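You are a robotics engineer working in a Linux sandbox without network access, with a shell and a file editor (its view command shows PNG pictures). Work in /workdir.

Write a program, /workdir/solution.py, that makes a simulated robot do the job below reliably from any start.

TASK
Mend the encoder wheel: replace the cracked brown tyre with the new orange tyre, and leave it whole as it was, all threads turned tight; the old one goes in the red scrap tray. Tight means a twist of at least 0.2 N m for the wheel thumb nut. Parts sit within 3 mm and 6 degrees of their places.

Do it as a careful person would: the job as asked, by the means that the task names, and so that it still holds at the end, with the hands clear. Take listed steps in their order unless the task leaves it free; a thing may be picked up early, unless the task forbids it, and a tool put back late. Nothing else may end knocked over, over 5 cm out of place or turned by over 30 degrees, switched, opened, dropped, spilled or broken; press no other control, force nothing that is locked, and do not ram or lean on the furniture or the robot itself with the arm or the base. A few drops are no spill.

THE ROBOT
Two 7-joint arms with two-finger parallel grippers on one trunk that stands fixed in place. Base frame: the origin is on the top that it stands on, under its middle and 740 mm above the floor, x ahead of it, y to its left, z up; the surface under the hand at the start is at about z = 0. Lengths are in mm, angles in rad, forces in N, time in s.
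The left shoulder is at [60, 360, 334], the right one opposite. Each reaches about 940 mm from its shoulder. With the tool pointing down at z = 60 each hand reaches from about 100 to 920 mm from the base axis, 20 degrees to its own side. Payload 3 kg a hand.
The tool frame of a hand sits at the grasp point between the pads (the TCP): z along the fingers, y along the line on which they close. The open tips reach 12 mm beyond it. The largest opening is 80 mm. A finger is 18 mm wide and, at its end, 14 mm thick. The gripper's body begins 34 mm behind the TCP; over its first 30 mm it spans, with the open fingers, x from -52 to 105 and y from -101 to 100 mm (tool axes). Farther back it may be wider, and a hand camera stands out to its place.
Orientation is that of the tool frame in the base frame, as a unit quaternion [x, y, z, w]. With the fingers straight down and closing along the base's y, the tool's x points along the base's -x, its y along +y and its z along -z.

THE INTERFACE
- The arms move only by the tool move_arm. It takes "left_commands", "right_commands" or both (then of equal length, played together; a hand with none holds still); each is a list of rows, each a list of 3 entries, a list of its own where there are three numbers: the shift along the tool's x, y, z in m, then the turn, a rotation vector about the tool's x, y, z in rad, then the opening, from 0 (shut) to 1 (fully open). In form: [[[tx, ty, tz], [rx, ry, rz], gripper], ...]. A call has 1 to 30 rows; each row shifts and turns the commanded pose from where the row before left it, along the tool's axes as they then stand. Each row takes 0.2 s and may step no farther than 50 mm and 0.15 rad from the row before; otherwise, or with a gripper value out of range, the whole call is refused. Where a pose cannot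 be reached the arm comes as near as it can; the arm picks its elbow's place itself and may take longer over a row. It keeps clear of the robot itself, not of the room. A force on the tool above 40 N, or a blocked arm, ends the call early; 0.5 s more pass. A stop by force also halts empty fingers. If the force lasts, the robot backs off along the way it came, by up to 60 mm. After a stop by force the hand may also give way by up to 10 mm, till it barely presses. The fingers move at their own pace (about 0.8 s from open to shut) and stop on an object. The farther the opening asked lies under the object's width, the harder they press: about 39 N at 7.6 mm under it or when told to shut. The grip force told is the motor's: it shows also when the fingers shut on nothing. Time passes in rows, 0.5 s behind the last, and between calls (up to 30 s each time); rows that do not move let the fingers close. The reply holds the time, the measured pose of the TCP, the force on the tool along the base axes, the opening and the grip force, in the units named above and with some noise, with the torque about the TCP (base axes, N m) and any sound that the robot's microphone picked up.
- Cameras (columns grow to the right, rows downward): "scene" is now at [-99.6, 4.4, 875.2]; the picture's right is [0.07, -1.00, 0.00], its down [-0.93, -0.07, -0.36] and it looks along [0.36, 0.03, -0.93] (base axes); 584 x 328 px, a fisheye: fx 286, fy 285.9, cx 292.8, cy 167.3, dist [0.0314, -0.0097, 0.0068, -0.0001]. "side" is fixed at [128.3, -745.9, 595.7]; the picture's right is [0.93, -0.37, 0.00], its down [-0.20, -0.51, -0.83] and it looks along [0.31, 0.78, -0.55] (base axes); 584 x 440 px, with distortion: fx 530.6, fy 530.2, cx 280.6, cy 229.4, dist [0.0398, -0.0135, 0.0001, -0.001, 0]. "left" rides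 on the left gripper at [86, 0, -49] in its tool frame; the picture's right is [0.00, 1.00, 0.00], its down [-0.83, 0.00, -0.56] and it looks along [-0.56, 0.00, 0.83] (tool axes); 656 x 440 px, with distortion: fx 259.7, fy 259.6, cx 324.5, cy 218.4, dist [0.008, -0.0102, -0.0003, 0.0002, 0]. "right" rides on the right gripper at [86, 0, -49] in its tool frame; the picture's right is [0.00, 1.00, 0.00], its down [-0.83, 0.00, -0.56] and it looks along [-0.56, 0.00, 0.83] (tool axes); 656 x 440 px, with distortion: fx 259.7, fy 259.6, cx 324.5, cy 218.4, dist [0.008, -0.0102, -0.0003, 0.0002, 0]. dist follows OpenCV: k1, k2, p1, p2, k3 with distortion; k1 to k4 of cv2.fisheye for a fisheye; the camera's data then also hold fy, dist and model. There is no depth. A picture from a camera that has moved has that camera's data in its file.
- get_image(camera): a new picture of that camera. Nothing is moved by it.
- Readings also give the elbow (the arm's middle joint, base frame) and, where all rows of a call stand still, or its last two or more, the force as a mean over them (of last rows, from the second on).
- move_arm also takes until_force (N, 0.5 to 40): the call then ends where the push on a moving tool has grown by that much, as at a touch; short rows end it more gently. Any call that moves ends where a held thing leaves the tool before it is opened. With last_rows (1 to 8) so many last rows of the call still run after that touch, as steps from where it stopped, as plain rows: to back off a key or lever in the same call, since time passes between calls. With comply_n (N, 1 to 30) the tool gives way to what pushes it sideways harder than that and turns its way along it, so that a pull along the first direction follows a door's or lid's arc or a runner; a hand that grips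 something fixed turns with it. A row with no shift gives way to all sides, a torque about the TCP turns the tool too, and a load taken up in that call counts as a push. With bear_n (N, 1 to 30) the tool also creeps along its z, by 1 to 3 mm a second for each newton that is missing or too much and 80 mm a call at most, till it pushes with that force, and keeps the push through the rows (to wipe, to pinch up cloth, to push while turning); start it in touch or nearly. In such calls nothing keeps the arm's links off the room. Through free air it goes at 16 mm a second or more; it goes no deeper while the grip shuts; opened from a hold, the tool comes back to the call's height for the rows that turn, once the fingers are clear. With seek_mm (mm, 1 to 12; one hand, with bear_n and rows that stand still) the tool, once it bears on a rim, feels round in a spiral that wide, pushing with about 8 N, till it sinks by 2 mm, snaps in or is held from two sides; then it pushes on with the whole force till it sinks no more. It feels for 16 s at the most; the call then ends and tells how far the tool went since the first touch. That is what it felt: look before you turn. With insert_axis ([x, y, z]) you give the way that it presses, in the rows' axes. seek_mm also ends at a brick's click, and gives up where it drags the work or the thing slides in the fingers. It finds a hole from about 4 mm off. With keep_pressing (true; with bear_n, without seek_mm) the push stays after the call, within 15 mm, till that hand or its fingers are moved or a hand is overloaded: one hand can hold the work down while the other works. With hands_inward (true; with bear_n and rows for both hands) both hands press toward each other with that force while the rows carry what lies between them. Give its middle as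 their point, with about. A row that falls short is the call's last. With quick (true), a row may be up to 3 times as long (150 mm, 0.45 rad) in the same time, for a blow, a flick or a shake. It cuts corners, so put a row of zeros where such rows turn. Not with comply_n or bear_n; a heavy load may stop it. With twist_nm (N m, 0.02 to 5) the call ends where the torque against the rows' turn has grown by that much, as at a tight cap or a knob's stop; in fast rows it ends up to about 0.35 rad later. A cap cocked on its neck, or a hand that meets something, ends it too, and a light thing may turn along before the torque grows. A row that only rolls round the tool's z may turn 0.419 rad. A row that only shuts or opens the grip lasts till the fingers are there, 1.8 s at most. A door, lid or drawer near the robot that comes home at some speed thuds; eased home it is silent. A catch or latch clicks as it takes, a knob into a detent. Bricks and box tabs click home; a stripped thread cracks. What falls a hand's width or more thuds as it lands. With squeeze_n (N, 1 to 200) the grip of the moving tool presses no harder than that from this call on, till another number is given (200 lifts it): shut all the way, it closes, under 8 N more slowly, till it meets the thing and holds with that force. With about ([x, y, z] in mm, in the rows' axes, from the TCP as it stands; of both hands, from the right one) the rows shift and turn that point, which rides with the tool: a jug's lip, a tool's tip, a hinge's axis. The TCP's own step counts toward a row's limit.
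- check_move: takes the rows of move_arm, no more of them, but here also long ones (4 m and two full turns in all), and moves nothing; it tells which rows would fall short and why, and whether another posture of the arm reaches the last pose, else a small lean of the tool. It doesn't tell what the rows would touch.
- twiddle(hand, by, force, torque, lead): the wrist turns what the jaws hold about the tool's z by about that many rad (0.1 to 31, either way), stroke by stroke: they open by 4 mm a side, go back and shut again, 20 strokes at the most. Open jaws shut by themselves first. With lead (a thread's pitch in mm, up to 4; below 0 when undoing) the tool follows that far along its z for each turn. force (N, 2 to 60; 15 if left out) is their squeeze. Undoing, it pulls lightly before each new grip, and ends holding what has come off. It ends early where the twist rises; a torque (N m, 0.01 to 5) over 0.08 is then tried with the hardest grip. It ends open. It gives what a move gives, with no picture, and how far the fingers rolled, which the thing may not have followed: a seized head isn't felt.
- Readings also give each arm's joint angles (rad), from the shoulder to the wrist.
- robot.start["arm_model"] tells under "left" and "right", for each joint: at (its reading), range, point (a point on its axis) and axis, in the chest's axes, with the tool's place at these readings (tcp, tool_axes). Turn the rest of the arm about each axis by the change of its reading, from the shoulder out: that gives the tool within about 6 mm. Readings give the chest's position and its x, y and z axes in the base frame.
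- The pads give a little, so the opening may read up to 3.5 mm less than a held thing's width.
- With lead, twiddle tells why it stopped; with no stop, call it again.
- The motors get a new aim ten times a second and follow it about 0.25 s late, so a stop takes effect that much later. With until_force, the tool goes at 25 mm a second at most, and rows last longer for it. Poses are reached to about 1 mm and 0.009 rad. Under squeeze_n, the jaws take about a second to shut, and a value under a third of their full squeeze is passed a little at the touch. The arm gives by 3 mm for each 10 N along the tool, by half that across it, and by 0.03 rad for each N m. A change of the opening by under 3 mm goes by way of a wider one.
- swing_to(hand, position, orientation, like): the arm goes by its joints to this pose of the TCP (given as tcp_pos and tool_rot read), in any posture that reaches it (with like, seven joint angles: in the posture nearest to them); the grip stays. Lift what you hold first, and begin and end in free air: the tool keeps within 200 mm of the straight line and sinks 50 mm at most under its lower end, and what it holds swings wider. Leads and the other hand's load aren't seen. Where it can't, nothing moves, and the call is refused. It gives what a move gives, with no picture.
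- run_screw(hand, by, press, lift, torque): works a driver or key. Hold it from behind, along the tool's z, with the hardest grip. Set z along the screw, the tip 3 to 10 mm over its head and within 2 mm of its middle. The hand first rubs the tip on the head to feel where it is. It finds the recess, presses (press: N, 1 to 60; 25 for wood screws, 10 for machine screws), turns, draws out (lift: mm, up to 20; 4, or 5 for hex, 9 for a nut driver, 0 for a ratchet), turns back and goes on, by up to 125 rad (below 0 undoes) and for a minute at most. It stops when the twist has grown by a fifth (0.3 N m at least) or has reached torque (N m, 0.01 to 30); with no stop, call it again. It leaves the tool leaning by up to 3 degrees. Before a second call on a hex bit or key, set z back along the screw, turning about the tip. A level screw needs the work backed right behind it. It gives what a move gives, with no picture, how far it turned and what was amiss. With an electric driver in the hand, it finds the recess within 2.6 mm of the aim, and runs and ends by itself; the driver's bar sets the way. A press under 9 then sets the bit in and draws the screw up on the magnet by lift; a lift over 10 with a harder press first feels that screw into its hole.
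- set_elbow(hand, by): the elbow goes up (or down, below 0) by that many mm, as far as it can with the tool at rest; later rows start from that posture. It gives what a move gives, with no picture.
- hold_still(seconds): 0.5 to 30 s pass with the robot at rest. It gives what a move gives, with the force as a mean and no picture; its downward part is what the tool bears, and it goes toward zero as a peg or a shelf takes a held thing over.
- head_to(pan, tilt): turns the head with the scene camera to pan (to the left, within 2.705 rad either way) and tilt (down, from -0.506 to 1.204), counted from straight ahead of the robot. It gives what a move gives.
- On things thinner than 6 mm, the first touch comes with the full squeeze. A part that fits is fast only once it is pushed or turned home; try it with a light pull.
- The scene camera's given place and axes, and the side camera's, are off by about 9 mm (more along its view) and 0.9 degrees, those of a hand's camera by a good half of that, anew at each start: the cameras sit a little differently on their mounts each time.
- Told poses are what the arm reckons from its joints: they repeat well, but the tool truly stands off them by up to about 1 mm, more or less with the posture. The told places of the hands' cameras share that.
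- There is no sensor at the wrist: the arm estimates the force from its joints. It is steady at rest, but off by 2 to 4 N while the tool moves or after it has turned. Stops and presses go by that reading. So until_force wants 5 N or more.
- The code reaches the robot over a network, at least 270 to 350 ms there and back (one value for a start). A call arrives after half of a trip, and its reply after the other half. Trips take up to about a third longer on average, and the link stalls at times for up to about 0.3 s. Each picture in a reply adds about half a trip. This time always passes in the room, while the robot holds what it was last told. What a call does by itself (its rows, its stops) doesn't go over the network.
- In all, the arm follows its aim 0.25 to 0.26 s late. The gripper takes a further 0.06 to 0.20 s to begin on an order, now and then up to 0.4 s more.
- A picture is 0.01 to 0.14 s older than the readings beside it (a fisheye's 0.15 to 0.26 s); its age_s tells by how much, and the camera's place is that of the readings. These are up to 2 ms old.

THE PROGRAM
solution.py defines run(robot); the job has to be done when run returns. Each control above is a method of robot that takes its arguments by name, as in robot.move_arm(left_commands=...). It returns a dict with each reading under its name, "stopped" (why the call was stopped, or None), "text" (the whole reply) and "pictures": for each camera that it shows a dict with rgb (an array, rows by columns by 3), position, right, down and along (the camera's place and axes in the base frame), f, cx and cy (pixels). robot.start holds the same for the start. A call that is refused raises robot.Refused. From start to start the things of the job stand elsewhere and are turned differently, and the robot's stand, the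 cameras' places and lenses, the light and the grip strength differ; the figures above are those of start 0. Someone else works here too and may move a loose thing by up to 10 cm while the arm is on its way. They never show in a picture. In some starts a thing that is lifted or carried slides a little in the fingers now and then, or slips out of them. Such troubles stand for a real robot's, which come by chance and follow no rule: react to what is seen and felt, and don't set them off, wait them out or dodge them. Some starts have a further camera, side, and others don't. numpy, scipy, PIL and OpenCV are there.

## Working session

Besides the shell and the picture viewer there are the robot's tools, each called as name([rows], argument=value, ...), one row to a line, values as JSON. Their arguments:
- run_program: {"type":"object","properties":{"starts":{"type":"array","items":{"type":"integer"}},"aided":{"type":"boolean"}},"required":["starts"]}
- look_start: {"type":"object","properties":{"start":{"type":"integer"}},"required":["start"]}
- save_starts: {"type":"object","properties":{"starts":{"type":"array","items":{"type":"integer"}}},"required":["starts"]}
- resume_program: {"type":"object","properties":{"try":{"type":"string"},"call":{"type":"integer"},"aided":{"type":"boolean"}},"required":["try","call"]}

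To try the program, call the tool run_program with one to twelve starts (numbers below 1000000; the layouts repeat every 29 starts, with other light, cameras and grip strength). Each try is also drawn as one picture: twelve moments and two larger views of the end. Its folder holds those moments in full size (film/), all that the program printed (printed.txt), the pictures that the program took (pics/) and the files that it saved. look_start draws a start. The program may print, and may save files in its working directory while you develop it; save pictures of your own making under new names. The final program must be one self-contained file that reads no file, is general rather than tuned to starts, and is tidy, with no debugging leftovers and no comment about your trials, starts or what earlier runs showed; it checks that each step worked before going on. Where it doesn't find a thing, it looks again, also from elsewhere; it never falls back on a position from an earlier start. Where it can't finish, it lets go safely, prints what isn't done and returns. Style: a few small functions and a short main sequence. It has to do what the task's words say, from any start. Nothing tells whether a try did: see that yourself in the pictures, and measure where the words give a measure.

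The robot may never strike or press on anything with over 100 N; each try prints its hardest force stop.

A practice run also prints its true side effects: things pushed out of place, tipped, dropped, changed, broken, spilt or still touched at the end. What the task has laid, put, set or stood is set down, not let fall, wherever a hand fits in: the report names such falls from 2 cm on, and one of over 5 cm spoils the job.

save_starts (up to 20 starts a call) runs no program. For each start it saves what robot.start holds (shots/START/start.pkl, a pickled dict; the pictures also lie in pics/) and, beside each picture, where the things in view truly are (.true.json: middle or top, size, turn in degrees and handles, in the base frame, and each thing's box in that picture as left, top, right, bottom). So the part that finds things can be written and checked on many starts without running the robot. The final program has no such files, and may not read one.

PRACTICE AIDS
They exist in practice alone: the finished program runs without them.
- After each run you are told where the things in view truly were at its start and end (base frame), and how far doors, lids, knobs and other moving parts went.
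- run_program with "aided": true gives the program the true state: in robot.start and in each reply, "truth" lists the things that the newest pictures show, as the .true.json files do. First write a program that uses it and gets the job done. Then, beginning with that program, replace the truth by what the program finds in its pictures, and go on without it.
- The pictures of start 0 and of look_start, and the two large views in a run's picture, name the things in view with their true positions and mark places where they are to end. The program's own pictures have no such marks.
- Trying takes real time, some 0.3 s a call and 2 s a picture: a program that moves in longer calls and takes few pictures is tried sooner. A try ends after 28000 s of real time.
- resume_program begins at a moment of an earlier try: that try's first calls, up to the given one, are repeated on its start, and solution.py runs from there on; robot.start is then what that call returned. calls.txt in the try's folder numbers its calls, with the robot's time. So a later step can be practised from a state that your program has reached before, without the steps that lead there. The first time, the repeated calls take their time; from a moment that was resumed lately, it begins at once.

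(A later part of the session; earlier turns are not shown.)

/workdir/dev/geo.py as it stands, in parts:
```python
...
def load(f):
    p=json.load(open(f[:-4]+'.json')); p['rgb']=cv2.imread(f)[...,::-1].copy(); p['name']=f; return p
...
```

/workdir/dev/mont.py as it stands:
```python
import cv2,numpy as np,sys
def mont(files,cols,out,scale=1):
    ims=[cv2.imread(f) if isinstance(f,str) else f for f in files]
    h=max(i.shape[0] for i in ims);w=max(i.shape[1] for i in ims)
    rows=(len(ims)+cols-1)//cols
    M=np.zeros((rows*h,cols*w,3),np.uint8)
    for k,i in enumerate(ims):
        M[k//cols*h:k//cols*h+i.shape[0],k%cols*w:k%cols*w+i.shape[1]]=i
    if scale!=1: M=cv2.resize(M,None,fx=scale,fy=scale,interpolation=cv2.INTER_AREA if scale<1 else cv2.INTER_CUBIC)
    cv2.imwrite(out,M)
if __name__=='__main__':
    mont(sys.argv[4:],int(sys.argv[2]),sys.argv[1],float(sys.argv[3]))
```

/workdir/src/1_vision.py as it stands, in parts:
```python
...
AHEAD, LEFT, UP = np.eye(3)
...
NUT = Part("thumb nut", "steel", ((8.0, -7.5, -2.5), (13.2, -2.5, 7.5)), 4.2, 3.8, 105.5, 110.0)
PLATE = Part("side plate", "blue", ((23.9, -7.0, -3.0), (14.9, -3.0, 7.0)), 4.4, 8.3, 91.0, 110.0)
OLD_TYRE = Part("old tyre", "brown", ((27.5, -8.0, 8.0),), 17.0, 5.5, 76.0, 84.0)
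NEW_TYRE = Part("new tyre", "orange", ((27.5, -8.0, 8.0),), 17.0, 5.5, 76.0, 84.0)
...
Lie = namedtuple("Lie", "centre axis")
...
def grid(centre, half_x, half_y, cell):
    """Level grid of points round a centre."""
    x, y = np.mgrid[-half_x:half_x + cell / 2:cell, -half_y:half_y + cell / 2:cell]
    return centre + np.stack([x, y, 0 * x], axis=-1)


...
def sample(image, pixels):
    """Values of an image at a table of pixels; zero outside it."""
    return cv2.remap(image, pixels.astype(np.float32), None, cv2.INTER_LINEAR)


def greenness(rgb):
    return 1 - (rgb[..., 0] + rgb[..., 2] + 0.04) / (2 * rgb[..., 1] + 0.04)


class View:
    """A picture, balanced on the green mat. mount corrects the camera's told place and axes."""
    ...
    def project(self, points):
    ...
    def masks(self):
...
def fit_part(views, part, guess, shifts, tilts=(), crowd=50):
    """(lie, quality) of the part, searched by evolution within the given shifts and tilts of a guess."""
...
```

View /workdir/dev/a.png

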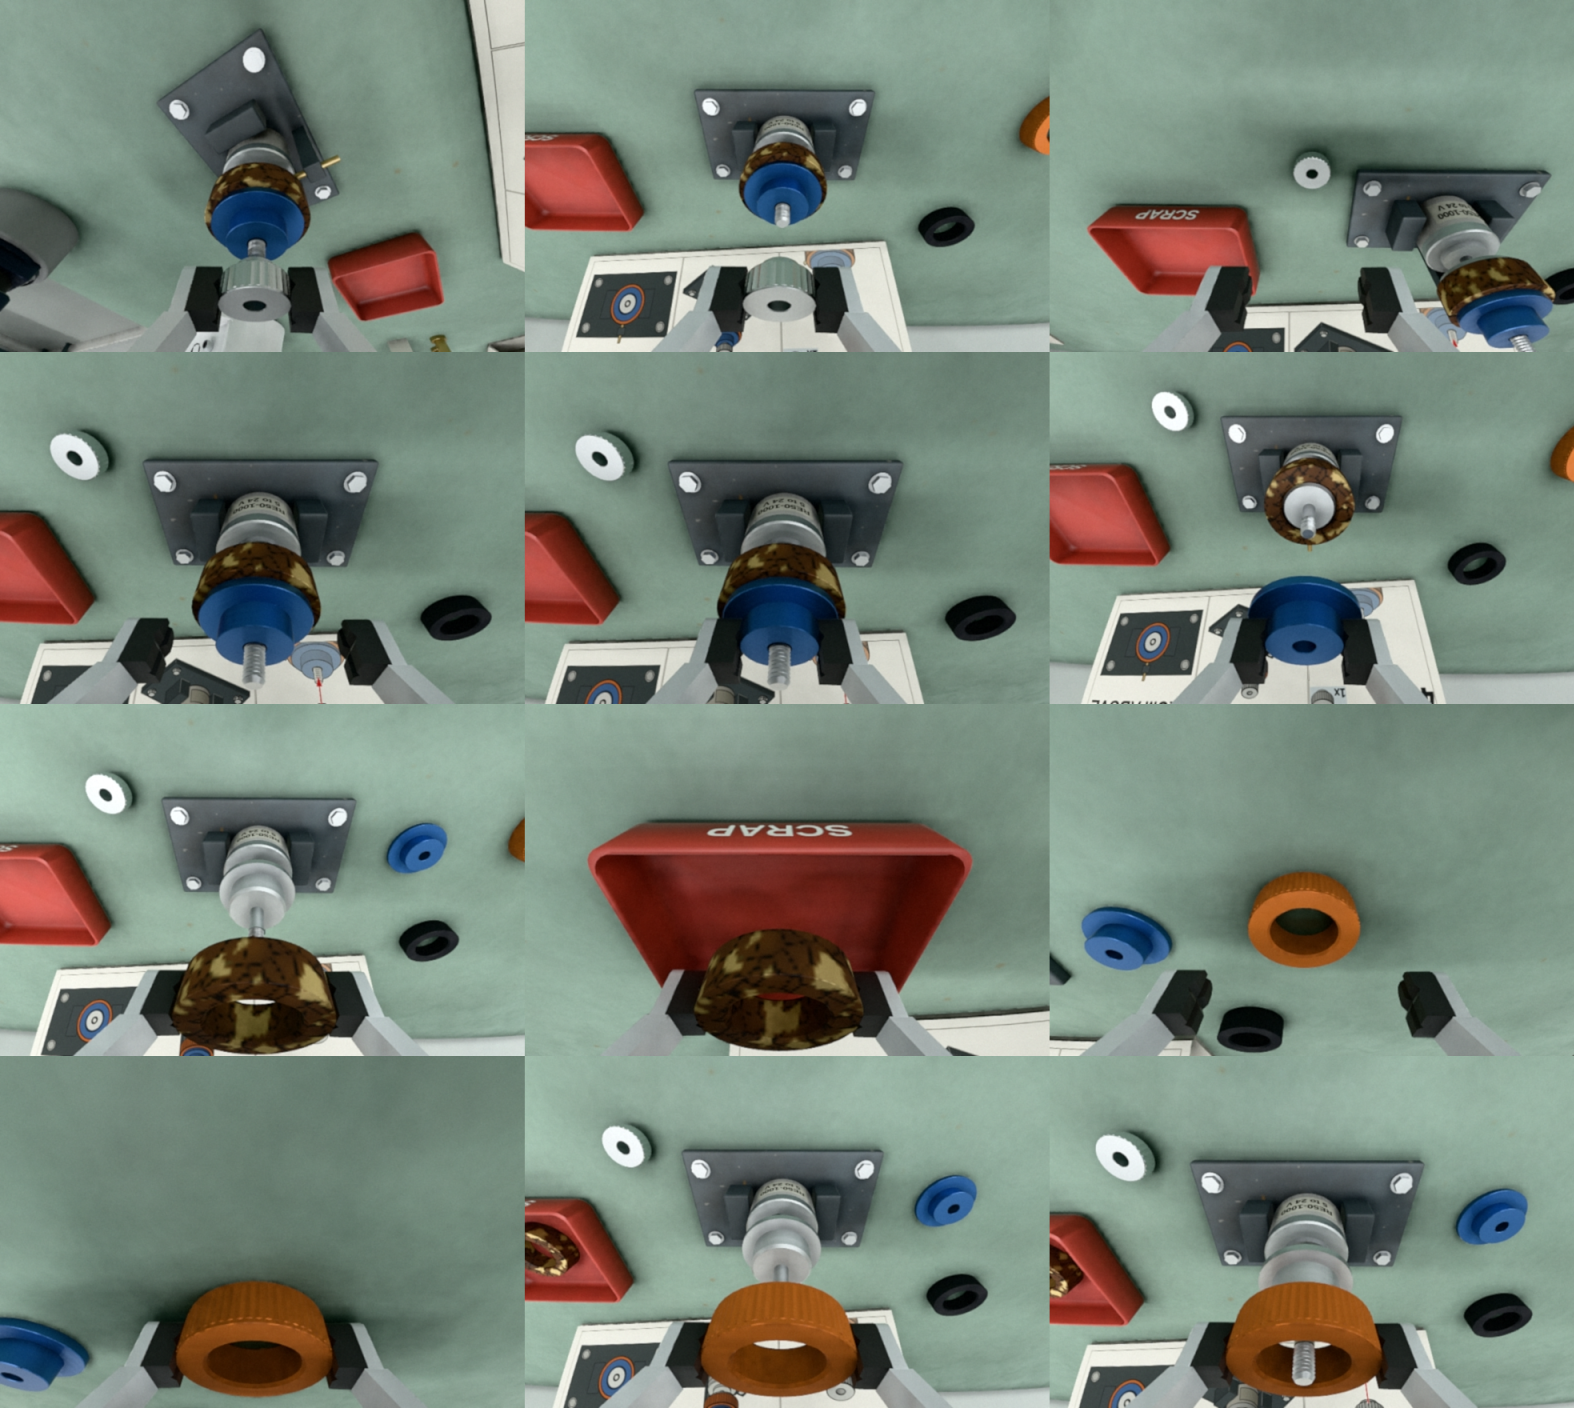

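```bash
cd /workdir && cat > dev/t2.py <<'E'
import sys,pickle,json,time,glob
sys.path.insert(0,'dev')
exec(open('src/1_vision.py').read())
np.set_printoptions(suppress=True,precision=2,linewidth=200)
m=np.load('dev/m0.npy')[:6]
N={'wheel thumb nut':NUT,'blue side plate':PLATE,'cracked brown tyre':OLD_TYRE,'new orange tyre':NEW_TYRE}
for f in sorted(glob.glob('runs/00[789]*/*.pkl')):
    r=pickle.load(open(f,'rb'))
    if 'right' not in r['pictures']: continue
    v=View(r['pictures']['right'],m)
    for t in r['truth']:
        if t['name'] in N:
            c=np.array(t['centre']); d=np.linalg.norm(c-v.origin); px=v.project(c)
            if d<220 and 60<px[0]<600 and 30<px[1]<420:
                t0=time.time()
                l,q=fit_part([v],N[t['name']],Lie(c+[3,1,-2],UP),np.diag([9,2,9]),[[0,0.5,0],[0.1,0,0]])
                print(f[5:8],f[-5],t['name'][:12].ljust(12),c,t['tilt'],int(d),'err',l.centre-c,np.degrees(l.axis[:2]),round(q,2),round(time.time()-t0,2))
E
python3 dev/t2.py; python3 -c "
import pickle,glob
r=pickle.load(open(glob.glob('/workdir/runs/008*/f.pkl')[0],'rb'))
print(r['truth'][:3])"
```

```text
007 a blue side pl [270. -50.  91.] 0 108 err [ 0.8  -0.03 -0.05] [-1.23 -2.27] 0.45 0.16
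007 a wheel thumb  [270. -50. 118.] 1 93 err [2.21 1.13 1.02] [-1.35  5.7 ] 0.27 0.15
007 a cracked brow [270. -50.  76.] 0 119 err [3.3  2.99 0.86] [9.64 5.69] 0.32 0.08
007 b blue side pl [270. -50.  91.] 0 118 err [0.92 0.13 0.15] [-0.07  0.72] 0.48 0.15
007 b wheel thumb  [270. -50. 133.] 1 93 err [ 0.61 -0.08 -0.41] [ 0.16 -1.04] 0.22 0.14
007 b cracked brow [270. -50.  76.] 0 130 err [ 3.09  3.   -0.33] [9.36 5.69] 0.33 0.08
007 c blue side pl [270. -50.  91.] 0 126 err [0.56 0.08 0.15] [-1.34  0.88] 0.49 0.15
007 c wheel thumb  [269. -50. 143.] 0 92 err [ 0.96 -0.24 -0.1 ] [-0.36 -0.04] 0.66 0.14
007 c cracked brow [270. -50.  76.] 0 137 err [ 0.15 -0.04 -2.58] [-21.44   1.5 ] 0.37 0.08
007 d blue side pl [270. -50.  91.] 0 114 err [0.2  0.15 0.91] [-0.79  0.73] 0.54 0.15
007 d wheel thumb  [289. -50. 143.] 0 92 err [ 1.11  0.05 -0.23] [-0.57  0.3 ] 0.67 0.14
007 d cracked brow [270. -50.  76.] 0 127 err [-3.37  0.61  1.82] [-12.96   4.02] 0.36 0.08
007 e blue side pl [270. -50.  91.] 0 178 err [ 1.53  0.61 -0.84] [-0.56 -0.31] 0.48 0.15
007 e wheel thumb  [ 220. -161.  101.] 1 92 err [ 0.4  -0.46  0.3 ] [0.58 0.54] 0.61 0.14
007 e cracked brow [270. -50.  76.] 0 183 err [-0.06  3.   -9.45] [18.26  5.33] 0.43 0.08
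007 f blue side pl [270. -50.  91.] 0 179 err [ 1.95  1.76 -1.43] [-0.11  0.03] 0.45 0.15
007 f wheel thumb  [ 221. -160.    8.] 0 158 err [ 1.29 -0.24 -1.13] [-5.04  0.89] 0.71 0.14
007 f cracked brow [270. -50.  76.] 0 183 err [-2.63  2.73 -8.92] [22.48  5.55] 0.42 0.08
007 g blue side pl [270. -50.  91.] 0 108 err [ 0.56  0.03 -0.4 ] [-1.58  0.38] 0.46 0.15
007 g wheel thumb  [ 221. -160.    8.] 0 194 err [ 0.53  0.04 -0.33] [-0.95  1.65] 0.76 0.14
007 g cracked brow [270. -50.  76.] 0 119 err [ 1.16 -0.61 -3.86] [-25.82   2.67] 0.36 0.08
007 h blue side pl [270. -50.  91.] 0 94 err [ 0.8  -0.03 -0.6 ] [-0.39  0.45] 0.46 0.15
007 h wheel thumb  [ 221. -160.    8.] 0 175 err [ 0.64  0.01 -0.62] [-0.58  1.  ] 0.75 0.14
007 h cracked brow [270. -50.  76.] 0 102 err [-0.43 -0.22 -1.01] [-27.47   0.72] 0.36 0.08
007 i blue side pl [269. -50.  91.] 0 93 err [ 0.93 -0.16  0.13] [1.47 0.38] 0.4 0.15
007 i wheel thumb  [ 221. -160.    8.] 0 175 err [ 0.76 -0.37 -0.99] [-0.8   1.44] 0.75 0.14
007 i cracked brow [270. -50.  76.] 0 102 err [-0.61 -0.13 -0.87] [-27.46   2.5 ] 0.33 0.08
007 j blue side pl [269. -50. 124.] 1 93 err [ 1.84  0.46 -1.51] [-0.33  1.33] 0.53 0.15
007 j wheel thumb  [ 221. -160.    8.] 0 201 err [ 1.06 -0.45 -1.56] [-0.58  2.82] 0.76 0.15
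007 j cracked brow [270. -50.  76.] 0 125 err [ 1.17  0.03 -3.04] [0.45 2.52] 0.49 0.08
007 k blue side pl [290. -50. 150.] 1 94 err [ 1.52 -0.6  -1.02] [-0.26  0.82] 0.54 0.15
007 k cracked brow [270. -50.  76.] 0 136 err [ 1.   -0.12 -2.9 ] [-2.5  -0.01] 0.58 0.08
008 a blue side pl [269.  91.   7.] 0 94 err [ 1.76 -0.42 -1.16] [-0.63  0.09] 0.47 0.15
008 b blue side pl [269.  91.   7.] 0 111 err [ 0.86 -0.47 -0.84] [-0.91  0.27] 0.52 0.15
008 c blue side pl [269.  91.   7.] 0 219 err [ 0.01 -0.62 -0.39] [-0.6   0.05] 0.55 0.15
008 c wheel thumb  [ 221. -160.    8.] 0 188 err [ 0.82 -0.21 -0.41] [-1.59  1.6 ] 0.73 0.14
008 c cracked brow [270. -50.  76.] 0 115 err [ 2.11 -0.99 -2.65] [-3.43 -0.49] 0.52 0.08
008 d blue side pl [269.  91.   7.] 0 193 err [ 0.26 -0.15 -0.81] [-0.47 -0.17] 0.57 0.15
008 d cracked brow [270. -50.  76.] 0 90 err [ 2.67  0.17 -2.03] [-1.2  -2.77] 0.49 0.08
008 e blue side pl [269.  91.   7.] 0 193 err [ 0.4  -0.2  -0.75] [-0.59 -0.17] 0.57 0.15
008 e cracked brow [270. -50.  76.] 0 90 err [ 2.99 -0.03 -2.63] [ 0.4  -0.32] 0.48 0.08
008 f wheel thumb  [ 221. -160.    8.] 0 201 err [ 0.96 -0.14 -0.4 ] [-2.54  1.95] 0.73 0.15
008 f cracked brow [270. -50. 133.] 0 91 err [0.96 0.8  6.39] [16.22 -3.24] 0.48 0.08
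008 g wheel thumb  [ 221. -160.    8.] 0 210 err [0.64 0.47 0.72] [0.08 3.01] 0.72 0.15
008 g cracked brow [294. -50. 148.] 0 90 err [ 1.42  0.25 -0.71] [-1.6   0.85] 0.41 0.08
008 h cracked brow [ 316. -285.   48.] 0 87 err [-0.49  2.67  5.44] [18.3   2.82] 0.39 0.09
008 i cracked brow [ 316. -284.   12.] 0 130 err [ 0.2   0.23 -0.08] [-1.16  1.01] 0.42 0.09
008 j blue side pl [269.  91.   7.] 0 219 err [ 0.28  0.2  -1.05] [-0.56 -0.22] 0.56 0.15
008 j wheel thumb  [ 221. -160.    8.] 0 188 err [ 0.79  0.06 -0.7 ] [-0.76  1.67] 0.74 0.14
008 k blue side pl [269.  91.   7.] 0 197 err [ 0.29 -0.11 -0.92] [-0.3  -0.28] 0.58 0.15
008 k wheel thumb  [ 221. -160.    8.] 0 162 err [ 0.83  0.24 -0.68] [-1.09  0.64] 0.73 0.14
008 l new orange t [249. 197.   8.] 0 112 err [ 0.49  0.42 -0.65] [-0.35  0.16] 0.56 0.08
008 l blue side pl [269.  91.   7.] 0 167 err [ 0.97 -0.99 -1.18] [-0.18  0.51] 0.6 0.14
008 m new orange t [249. 197.   8.] 0 92 err [ 0.81  0.1  -0.61] [-2.13 -0.08] 0.44 0.08
008 n new orange t [271. -50. 123.] 0 93 err [1.03 0.22 0.12] [-0.91  0.15] 0.16 0.08
008 n wheel thumb  [ 221. -160.    8.] 0 196 err [ 1.23 -0.98 -1.29] [-2.69  2.56] 0.73 0.14
008 o new orange t [271. -50.  97.] 0 93 err [0.06 0.22 0.03] [-0.56  0.3 ] 0.17 0.09
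008 o blue side pl [269.  91.   7.] 0 208 err [ 0.18 -0.13 -0.68] [ 0.05 -0.14] 0.55 0.14
008 o wheel thumb  [ 221. -160.    8.] 0 176 err [ 0.81 -0.05 -0.41] [-0.9   1.53] 0.72 0.14
009 a new orange t [270. -50.  76.] 1 96 err [ 1.59  0.65 -2.87] [-2.32  5.7 ] 0.21 0.08
009 a blue side pl [269.  91.   7.] 0 200 err [-0.04 -0.54 -0.54] [-0.28 -0.14] 0.55 0.14
009 a wheel thumb  [ 221. -160.    8.] 0 165 err [ 0.72  0.17 -0.52] [-0.42  0.76] 0.73 0.14
009 b new orange t [269. -51.  76.] 1 93 err [ 6.11  1.94 -4.03] [-5.51  2.53] 0.2 0.08
009 b blue side pl [269.  91.   7.] 0 202 err [ 0.2   0.03 -0.84] [-0.57 -0.17] 0.56 0.14
009 c new orange t [270. -50.  76.] 0 138 err [-0.21 -0.6  -0.48] [-1.35 -1.91] 0.52 0.08
009 c wheel thumb  [ 221. -160.    8.] 0 211 err [ 0.98 -0.94 -0.9 ] [-1.87  3.95] 0.74 0.14
009 d new orange t [270. -50.  76.] 0 127 err [-0.23  0.24 -0.12] [-1.34  2.51] 0.5 0.09
009 d wheel thumb  [ 221. -160.    8.] 0 198 err [ 1.31 -0.72 -1.25] [-3.77  2.88] 0.74 0.14
009 e new orange t [270. -50.  76.] 0 117 err [ 0.16 -0.19 -0.64] [-1.92 -2.46] 0.49 0.09
009 e wheel thumb  [ 221. -160.    8.] 0 189 err [ 0.92  0.06 -0.12] [-2.29  2.01] 0.74 0.15
009 f new orange t [270. -50.  76.] 0 118 err [ 0.23  0.55 -0.8 ] [-1.84  2.98] 0.48 0.09
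009 f wheel thumb  [ 221. -160.    8.] 0 188 err [ 0.74 -0.11 -0.33] [-1.57  1.81] 0.74 0.15
009 g new orange t [270. -50.  76.] 0 118 err [-0.81  0.17  0.16] [-0.38  1.48] 0.48 0.09
009 g wheel thumb  [ 221. -160.    8.] 0 188 err [ 0.84 -0.15 -0.43] [-1.79  1.75] 0.74 0.15
009 h new orange t [270. -50.  76.] 0 138 err [-0.03 -0.35 -0.6 ] [-1.37 -1.79] 0.53 0.09
009 h wheel thumb  [ 221. -160.    8.] 0 214 err [ 1.33 -0.83 -1.29] [-2.89  3.22] 0.74 0.15
[{'name': 'new orange tyre', 'centre': [249.0, 197.0, 8.0], 'size': [56.0, 56.0, 16.0], 'yaw': 84.0, 'tilt': 0, 'foot_top_z': [0.0, 16.0]}, {'name': 'blue side plate', 'centre': [269.0, 91.0, 7.0], 'size': [48.0, 48.0, 14.0], 'yaw': -90.0, 'tilt': 0, 'foot_top_z': [0.0, 14.0]}, {'name': 'wheel thumb nut', 'centre': [221.0, -160.0, 8.0], 'size': [27.0, 27.0, 15.0], 'yaw': 88.0, 'tilt': 0, 'foot_top_z': [0.0, 15.0]}]
```

```bash
cd /workdir && grep -n "twiddle" dev/e*.py; cat dev/e7.py dev/e8.py; grep -h -i "rolled" runs/0*/printed.txt | cut -c1-520 | head -24
```

```text
dev/e2.py:14:        rep=R.take(robot.twiddle(hand='right',by=-6.28,force=30,lead=-1.25),True)
dev/e3.py:5:        rep=R.take(robot.twiddle(hand='right',by=-31,force=30,lead=-1.25),True)
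dev/e6.py:18:        rep=R.take(robot.twiddle(hand='right',by=31,force=20,lead=1.25,torque=0.3),True)
dev/e7.py:20:    R.take(robot.twiddle(hand='right',by=31,force=30,lead=1.25,torque=0.4),True); nut()
def run(robot):
    R=Arm(robot,'right'); R.grip=0
    w=np.array([270.,-50,0]); D=down(0)
    def nut():
        t=[t for t in R.pic('a')['truth'] if 'nut' in t['name']][0]; print('   NUT',t['centre'],t['yaw'])
    def roll(a,n,**k):
        print('ROLL',a,n,k); return R.send([[[0,0,a*1.25/6.283/1000],[0,0,a],R.grip]]*n+[[[0,0,0],[0,0,0],R.grip]]*2,**k)
    R.jaws(0,n=2,squeeze_n=200)
    for i in range(4): roll(-0.015,1)
    nut()
    roll(-0.1,8); nut()
    roll(0.05,3); nut()
    roll(0.03,28,twist_nm=0.3); nut()
    for i in range(8): roll(0.015,1)
    nut()
    roll(0.03,5); nut()
    for i in range(6): roll(-0.02,1)
    nut()
    roll(-0.1,12); nut()
    R.take(robot.twiddle(hand='right',by=31,force=30,lead=1.25,torque=0.4),True); nut()
    R.jaws(0,n=2,squeeze_n=200)
    for i in range(6): roll(-0.015,1)
    nut()
def run(robot):
    R=Arm(robot,'right'); R.grip=0; R.show=lambda:None
    def nut():
        t=[t for t in R.pic('a')['truth'] if 'nut' in t['name']][0]; return t['centre'],t['yaw']
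    def tq():
        return np.array([robot.hold_still(seconds=0.5)['right_torque'][2] for i in range(4)])
    for i in range(14):
        R.jaws(0,n=2,squeeze_n=200)
        rep=R.send([[[0,0,0],[0,0,0.05],0]]*4)
        a=tq(); R.jaws(36); b=tq()
        print('RES',a,b,round(a.mean()-b.mean(),3),nut(),rep['right_gripper_width'],rep.get('heard'),rep['stopped'])
        if i%3==2: R.send([[[0,0,0],[0,0,-0.15],R.grip]]*4)
clock: 35.9 | tcp_pos: [270.3, -50.1, 112.9] | tool_rot: [1.0, -0.002, -0.001, 0.0] | contact_force: [1.2, -0.7, 1.0] | mean force: [1.23, -0.75, 1.02] | torque: [0.14, -0.26, -0.16] | gripper_width: 41.4 | grip_force: 0.0 | joint angles: [0.421, -0.024, 0.562, 2.806, 0.042, 0.356, -2.194] | fingers rolled: -6.283 | strokes: 3 []
clock: 70.4 | tcp_pos: [269.7, -50.2, 114.3] | tool_rot: [1.0, -0.001, -0.001, 0.002] | contact_force: [1.1, -0.5, 0.8] | mean force: [1.12, -0.52, 0.93] | torque: [-0.02, -0.29, -0.29] | gripper_width: 41.4 | grip_force: 0.1 | joint angles: [0.485, -0.03, 0.499, 2.806, 0.04, 0.365, -2.192] | fingers rolled: -6.283 | strokes: 3 []
clock: 104.8 | tcp_pos: [270.1, -50.1, 115.8] | tool_rot: [1.0, -0.003, 0.002, 0.001] | contact_force: [0.7, -1.2, 1.1] | mean force: [0.63, -1.16, 1.03] | torque: [-0.03, -0.31, -0.09] | gripper_width: 41.4 | grip_force: 0.0 | joint angles: [0.525, -0.035, 0.459, 2.808, 0.031, 0.363, -2.18] | fingers rolled: -6.283 | strokes: 3 []
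clock: 180.0 | tcp_pos: [270.1, -50.2, 119.5] | tool_rot: [0.867, 0.498, 0.002, -0.005] | contact_force: [0.8, -0.6, 0.3] | mean force: [0.81, -0.58, 0.38] | torque: [-0.03, -0.15, -0.18] | gripper_width: 41.4 | grip_force: 0.1 | joint angles: [0.649, -0.047, 0.335, 2.813, 0.058, 0.365, -3.255] | fingers rolled: -16.755 | strokes: 6 []
clock: 198.1 | tcp_pos: [269.6, -50.2, 125.2] | tool_rot: [0.868, 0.497, 0.003, -0.005] | contact_force: [1.4, -1.5, 0.4] | torque: [0.19, -0.15, -0.28] | gripper_width: 26.3 | grip_force: 26.5 | joint angles: [0.667, -0.07, 0.323, 2.817, 0.077, 0.382, -3.264] | fingers rolled: -3.142 | strokes: 2 | stopped: it has come off its thread and is still held []
{'stopped': 'it has come off its thread and is still held', 'clock': 198.1, 'left_tcp_pos': [553.4, 79.5, 319.8], 'left_tool_rot': [0.001, 1.0, 0.001, -0.001], 'left_contact_force': [-2.4, -0.1, 0.2], 'left_torque': [0.22, -0.22, -0.01], 'left_gripper_width': 80.1, 'left_grip_force': 0.0, 'left_joint angles': [0.452, 0.072, 0.066, 2.011, -0.007, 1.059, 0.52], 'left_elbow': [152.1, 309.0, 643.3], 'right_tcp_pos': [269.6, -50.2, 125.2], 'right_tool_rot': [0.868, 0.497, 0.003, -0.005], 'right_contact_force': [1.4, -1.
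clock: 345.8 | tcp_pos: [270.2, -50.2, 124.8] | tool_rot: [0.712, 0.702, -0.003, -0.001] | contact_force: [-2.7, 1.3, -1.3] | mean force: [-2.61, 1.21, -1.81] | torque: [-0.01, -0.1, 0.14] | gripper_width: 40.6 | grip_force: 0.0 | joint angles: [-0.358, -0.309, 1.473, 2.768, 0.681, 0.508, 2.079] | fingers rolled: 17.279 | strokes: 7 []
clock: 409.5 | tcp_pos: [270.3, -49.9, 120.3] | tool_rot: [0.713, 0.701, -0.002, -0.008] | contact_force: [-1.2, 0.2, -0.5] | mean force: [-1.46, 0.15, -0.33] | torque: [0.12, 0.08, 0.18] | gripper_width: 39.5 | grip_force: 0.1 | joint angles: [-0.4, -0.288, 1.51, 2.768, 0.689, 0.49, 2.068] | fingers rolled: 15.708 | strokes: 6 []
clock: 473.3 | tcp_pos: [269.5, -50.2, 119.3] | tool_rot: [-0.114, 0.993, 0.002, -0.009] | contact_force: [-0.1, -0.2, -0.2] | mean force: [-0.4, -0.28, -0.09] | torque: [0.05, -0.13, 0.03] | gripper_width: 39.8 | grip_force: 0.1 | joint angles: [0.239, -0.058, 0.763, 2.803, 0.152, 0.391, 0.63] | fingers rolled: 11.798 | strokes: 6 []
clock: 539.7 | tcp_pos: [270.5, -49.8, 119.5] | tool_rot: [-0.618, 0.786, 0.004, -0.004] | contact_force: [-0.3, -0.6, 1.1] | mean force: [-0.23, -0.55, 1.2] | torque: [0.14, -0.41, -0.05] | gripper_width: 40.6 | grip_force: 0.0 | joint angles: [0.452, -0.047, 0.539, 2.803, 0.091, 0.386, -0.428] | fingers rolled: 11.502 | strokes: 6 []
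clock: 568.5 | tcp_pos: [270.4, -50.9, 119.7] | tool_rot: [0.737, -0.676, -0.006, 0.004] | contact_force: [-0.5, -1.9, 1.0] | mean force: [-0.45, -2.0, 1.0] | torque: [0.29, -0.38, -0.09] | gripper_width: 40.6 | grip_force: 0.1 | joint angles: [0.494, -0.049, 0.494, 2.805, 0.098, 0.387, -0.761] | fingers rolled: 2.793 | strokes: 4 | stopped: the twist at the wrist rose to the torque asked for []
clock: 98.7 | tcp_pos: [271.1, -50.4, 110.9] | tool_rot: [0.99, -0.138, -0.001, 0.0] | contact_force: [0.0, 0.6, -1.3] | mean force: [0.04, 0.6, -1.46] | torque: [-0.23, -0.26, -0.17] | gripper_width: 40.6 | grip_force: 0.0 | joint angles: [0.398, -0.016, 0.579, 2.806, 0.03, 0.349, -1.913] | fingers rolled: 2.234 | strokes: 5 | stopped: the twist at the wrist rose to the torque asked for []
```

```bash
cd /workdir && cat > dev/t3.py <<'E'
import sys,pickle,json,time,glob
sys.path.insert(0,'dev')
exec(open('src/1_vision.py').read())
from mont import mont
np.set_printoptions(suppress=True,precision=2,linewidth=200)
m=np.load('dev/m0.npy')[:6]
C=dict(mat=(0,120,0),blue=(255,0,0),red=(0,0,255),orange=(0,160,255),brown=(20,60,100),steel=(255,255,255))
ims=[]
for f in ['007_start0/a','007_start0/b','008_start0/n','009_start0/a']:
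    r=pickle.load(open('runs/'+f+'.pkl','rb'))
    v=View(r['pictures']['right'],m)
    o=np.zeros(v.rgb.shape,np.uint8)
    for k,c in C.items(): o[v.masks[k]>0]=c
    ims+=[r['pictures']['right']['rgb'][...,::-1],(v.rgb[...,::-1].clip(0,1)*255).astype(np.uint8),o]
mont(ims,3,'dev/a.png',0.6)
E
python3 dev/t3.py
```

```text
(no output)
```

View /workdir/dev/a.png

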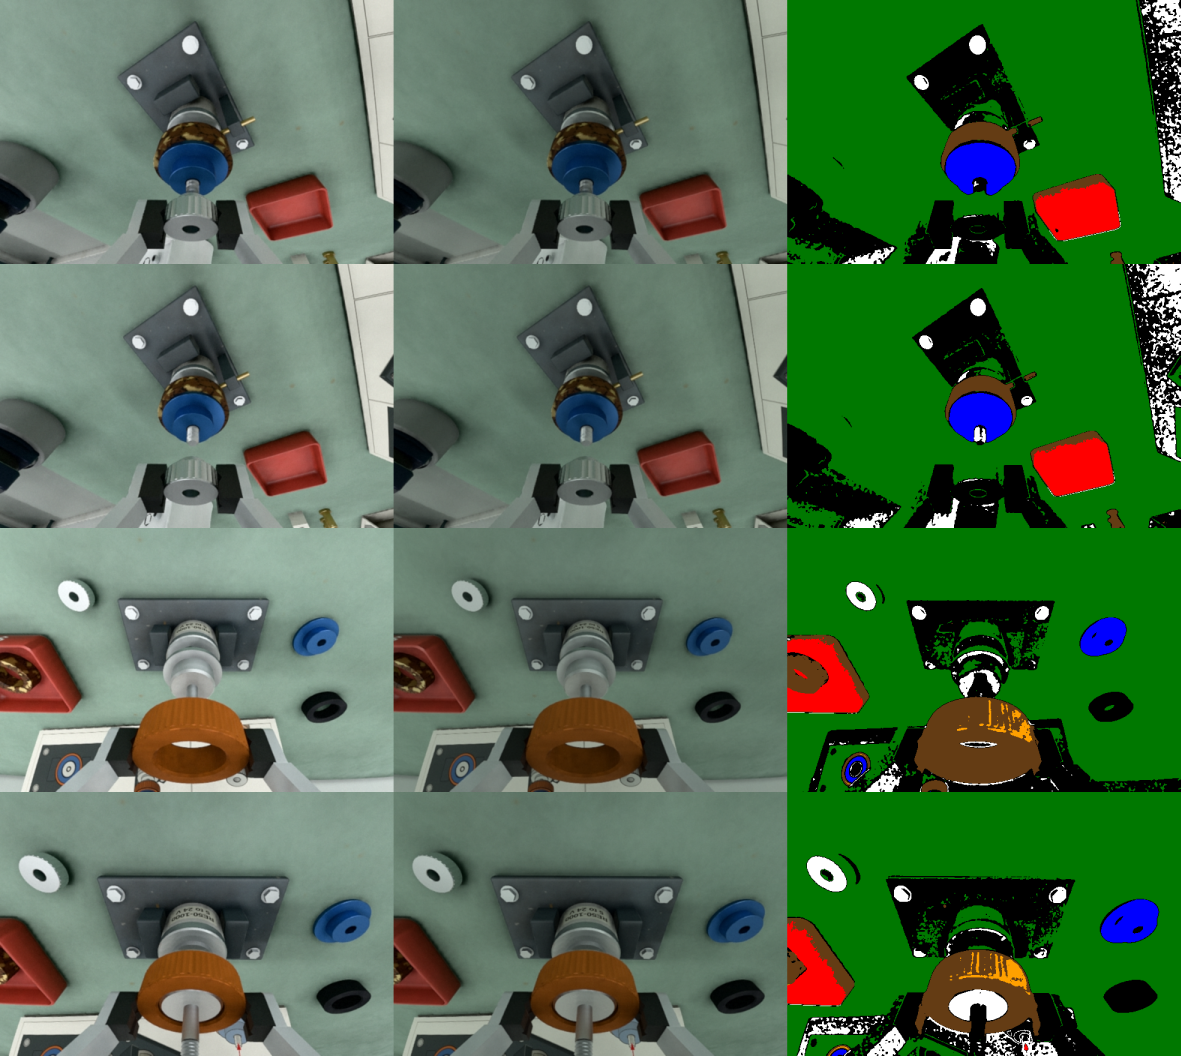

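```bash
cd /workdir && cat > dev/t4.py <<'E'
import sys,pickle,json,time,glob
sys.path.insert(0,'dev')
exec(open('src/1_vision.py').read())
np.set_printoptions(suppress=True,precision=2,linewidth=200)
m=np.load('dev/m0.npy')[:6]
N={'wheel thumb nut':NUT,'blue side plate':PLATE,'cracked brown tyre':OLD_TYRE,'new orange tyre':NEW_TYRE}
out=[]
for f in sorted(glob.glob('runs/00[789]*/*.pkl')):
    r=pickle.load(open(f,'rb'))
    if 'right' not in r['pictures']: continue
    v=View(r['pictures']['right'],m)
    for t in r['truth']:
        if t['name'] in N:
            c=np.array(t['centre']); d=np.linalg.norm(c-v.origin); px=v.project(c); P=N[t['name']]
            if d<140 and 60<px[0]<600 and 30<px[1]<420 and (c[2]!=76 or f[5:8]=='008'):
                a=np.linspace(0,6.28,80); R=0.4*P.bore+0.6*P.drums[-1][0]
                pts=c+np.c_[R*np.cos(a),R*np.sin(a),0*a+P.drums[-1][2]]
                rgb=sample(cv2.GaussianBlur(v.rgb,(0,0),0.7),v.project(pts[None]))
                h=cv2.cvtColor(rgb,cv2.COLOR_RGB2HSV)[0]
                out.append((P.name,f[5:8]+f[-5],*[np.percentile(h[:,k],[10,50,90]) for k in range(3)],np.percentile(greenness(rgb),[10,50,90])))
for o in sorted(out,key=lambda o:o[:2]): print(*o)
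E
python3 dev/t4.py; python3 - <<'E'
import pickle,cv2,numpy as np,sys
sys.path.insert(0,'/workdir/dev')
exec(open('/workdir/src/1_vision.py').read())
from mont import mont
ims=[]
for i in (0,26):
    s=pickle.load(open(f'/workdir/shots/{i}/start.pkl','rb')); v=View(s['pictures']['scene'],np.zeros(6))
    g=grid(np.array([200.,0,0]),400,600,1.0)
    im=(sample(v.rgb,v.project(g)).clip(0,1)*255).astype(np.uint8)[::-1,::-1,::-1].copy()
    for k in range(0,1201,100): cv2.line(im,(k,0),(k,800),(0,255,255),1); cv2.line(im,(0,k),(1200,k),(0,255,255),1)
    ims.append(im)
mont(ims,1,'/workdir/dev/a.png',0.7)
E
```

```text
new tyre 008l [26.98 27.68 28.29] [0.78 0.82 0.84] [0.46 0.49 0.57] [-0.06 -0.05 -0.04]
new tyre 008m [26.93 27.61 28.44] [0.8  0.83 0.88] [0.36 0.42 0.51] [-0.07 -0.06 -0.04]
new tyre 008n [27.85 28.38 29.11] [0.79 0.84 0.88] [0.29 0.33 0.38] [-0.05 -0.04 -0.02]
new tyre 008o [27.67 28.5  29.07] [0.79 0.85 0.88] [0.29 0.33 0.37] [-0.05 -0.03 -0.02]
old tyre 008c [30.21 33.03 49.25] [0.45 0.73 0.82] [0.11 0.17 0.38] [0.   0.05 0.14]
old tyre 008d [29.24 33.03 48.99] [0.53 0.75 0.86] [0.09 0.13 0.26] [-0.01  0.05  0.16]
old tyre 008e [29.18 33.05 49.57] [0.55 0.76 0.85] [0.08 0.13 0.25] [-0.01  0.05  0.17]
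old tyre 008f [29.89 33.31 45.54] [0.56 0.71 0.81] [0.09 0.13 0.2 ] [-0.    0.05  0.15]
old tyre 008g [30.73 34.1  45.97] [0.57 0.71 0.81] [0.09 0.14 0.23] [0.01 0.05 0.16]
old tyre 008h [30.   34.41 45.96] [0.67 0.79 0.89] [0.08 0.12 0.2 ] [0.   0.07 0.19]
old tyre 008i [29.75 32.75 44.73] [0.5  0.64 0.81] [0.13 0.19 0.29] [-0.    0.04  0.14]
side plate 007a [156.5  207.91 208.94] [0.18 0.83 0.92] [0.25 0.29 0.35] [0.02 0.04 0.09]
side plate 007b [161.56 208.94 209.67] [0.09 0.78 0.83] [0.32 0.35 0.46] [0.01 0.02 0.05]
side plate 007c [152.34 208.48 208.78] [0.08 0.76 0.8 ] [0.33 0.36 0.47] [0.02 0.03 0.05]
side plate 007d [152.05 208.52 209.36] [0.11 0.77 0.81] [0.32 0.38 0.42] [0.01 0.03 0.07]
side plate 007g [159.72 208.87 209.3 ] [0.09 0.73 0.81] [0.34 0.39 0.42] [0.01 0.02 0.05]
side plate 007h [161.15 210.   210.73] [0.09 0.6  0.76] [0.33 0.4  0.43] [-0.01 -0.    0.05]
side plate 007i [161.56 209.51 210.53] [0.11 0.64 0.77] [0.31 0.38 0.39] [-0.01  0.01  0.06]
side plate 007j [209.27 209.85 210.61] [0.55 0.64 0.67] [0.37 0.38 0.42] [-0.01  0.    0.01]
side plate 007k [209.3  209.87 210.63] [0.56 0.65 0.69] [0.37 0.38 0.42] [-0.01  0.    0.01]
side plate 008a [209.79 210.21 210.85] [0.5  0.55 0.6 ] [0.45 0.48 0.5 ] [-0.01 -0.    0.  ]
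side plate 008b [208.96 209.26 209.59] [0.65 0.67 0.69] [0.43 0.45 0.46] [0.01 0.01 0.02]
thumb nut 007a [146.99 151.8  155.78] [0.07 0.08 0.08] [0.39 0.41 0.43] [0.05 0.05 0.06]
thumb nut 007b [147.27 150.81 154.89] [0.07 0.08 0.08] [0.38 0.39 0.41] [0.05 0.06 0.06]
thumb nut 007c [116.85 122.11 127.01] [0.06 0.06 0.07] [0.52 0.53 0.55] [0.06 0.06 0.06]
thumb nut 007d [113.31 119.77 126.71] [0.06 0.06 0.06] [0.53 0.54 0.57] [0.05 0.06 0.06]
thumb nut 007e [100.6  108.37 116.39] [0.06 0.07 0.07] [0.52 0.54 0.57] [0.05 0.06 0.06]
```

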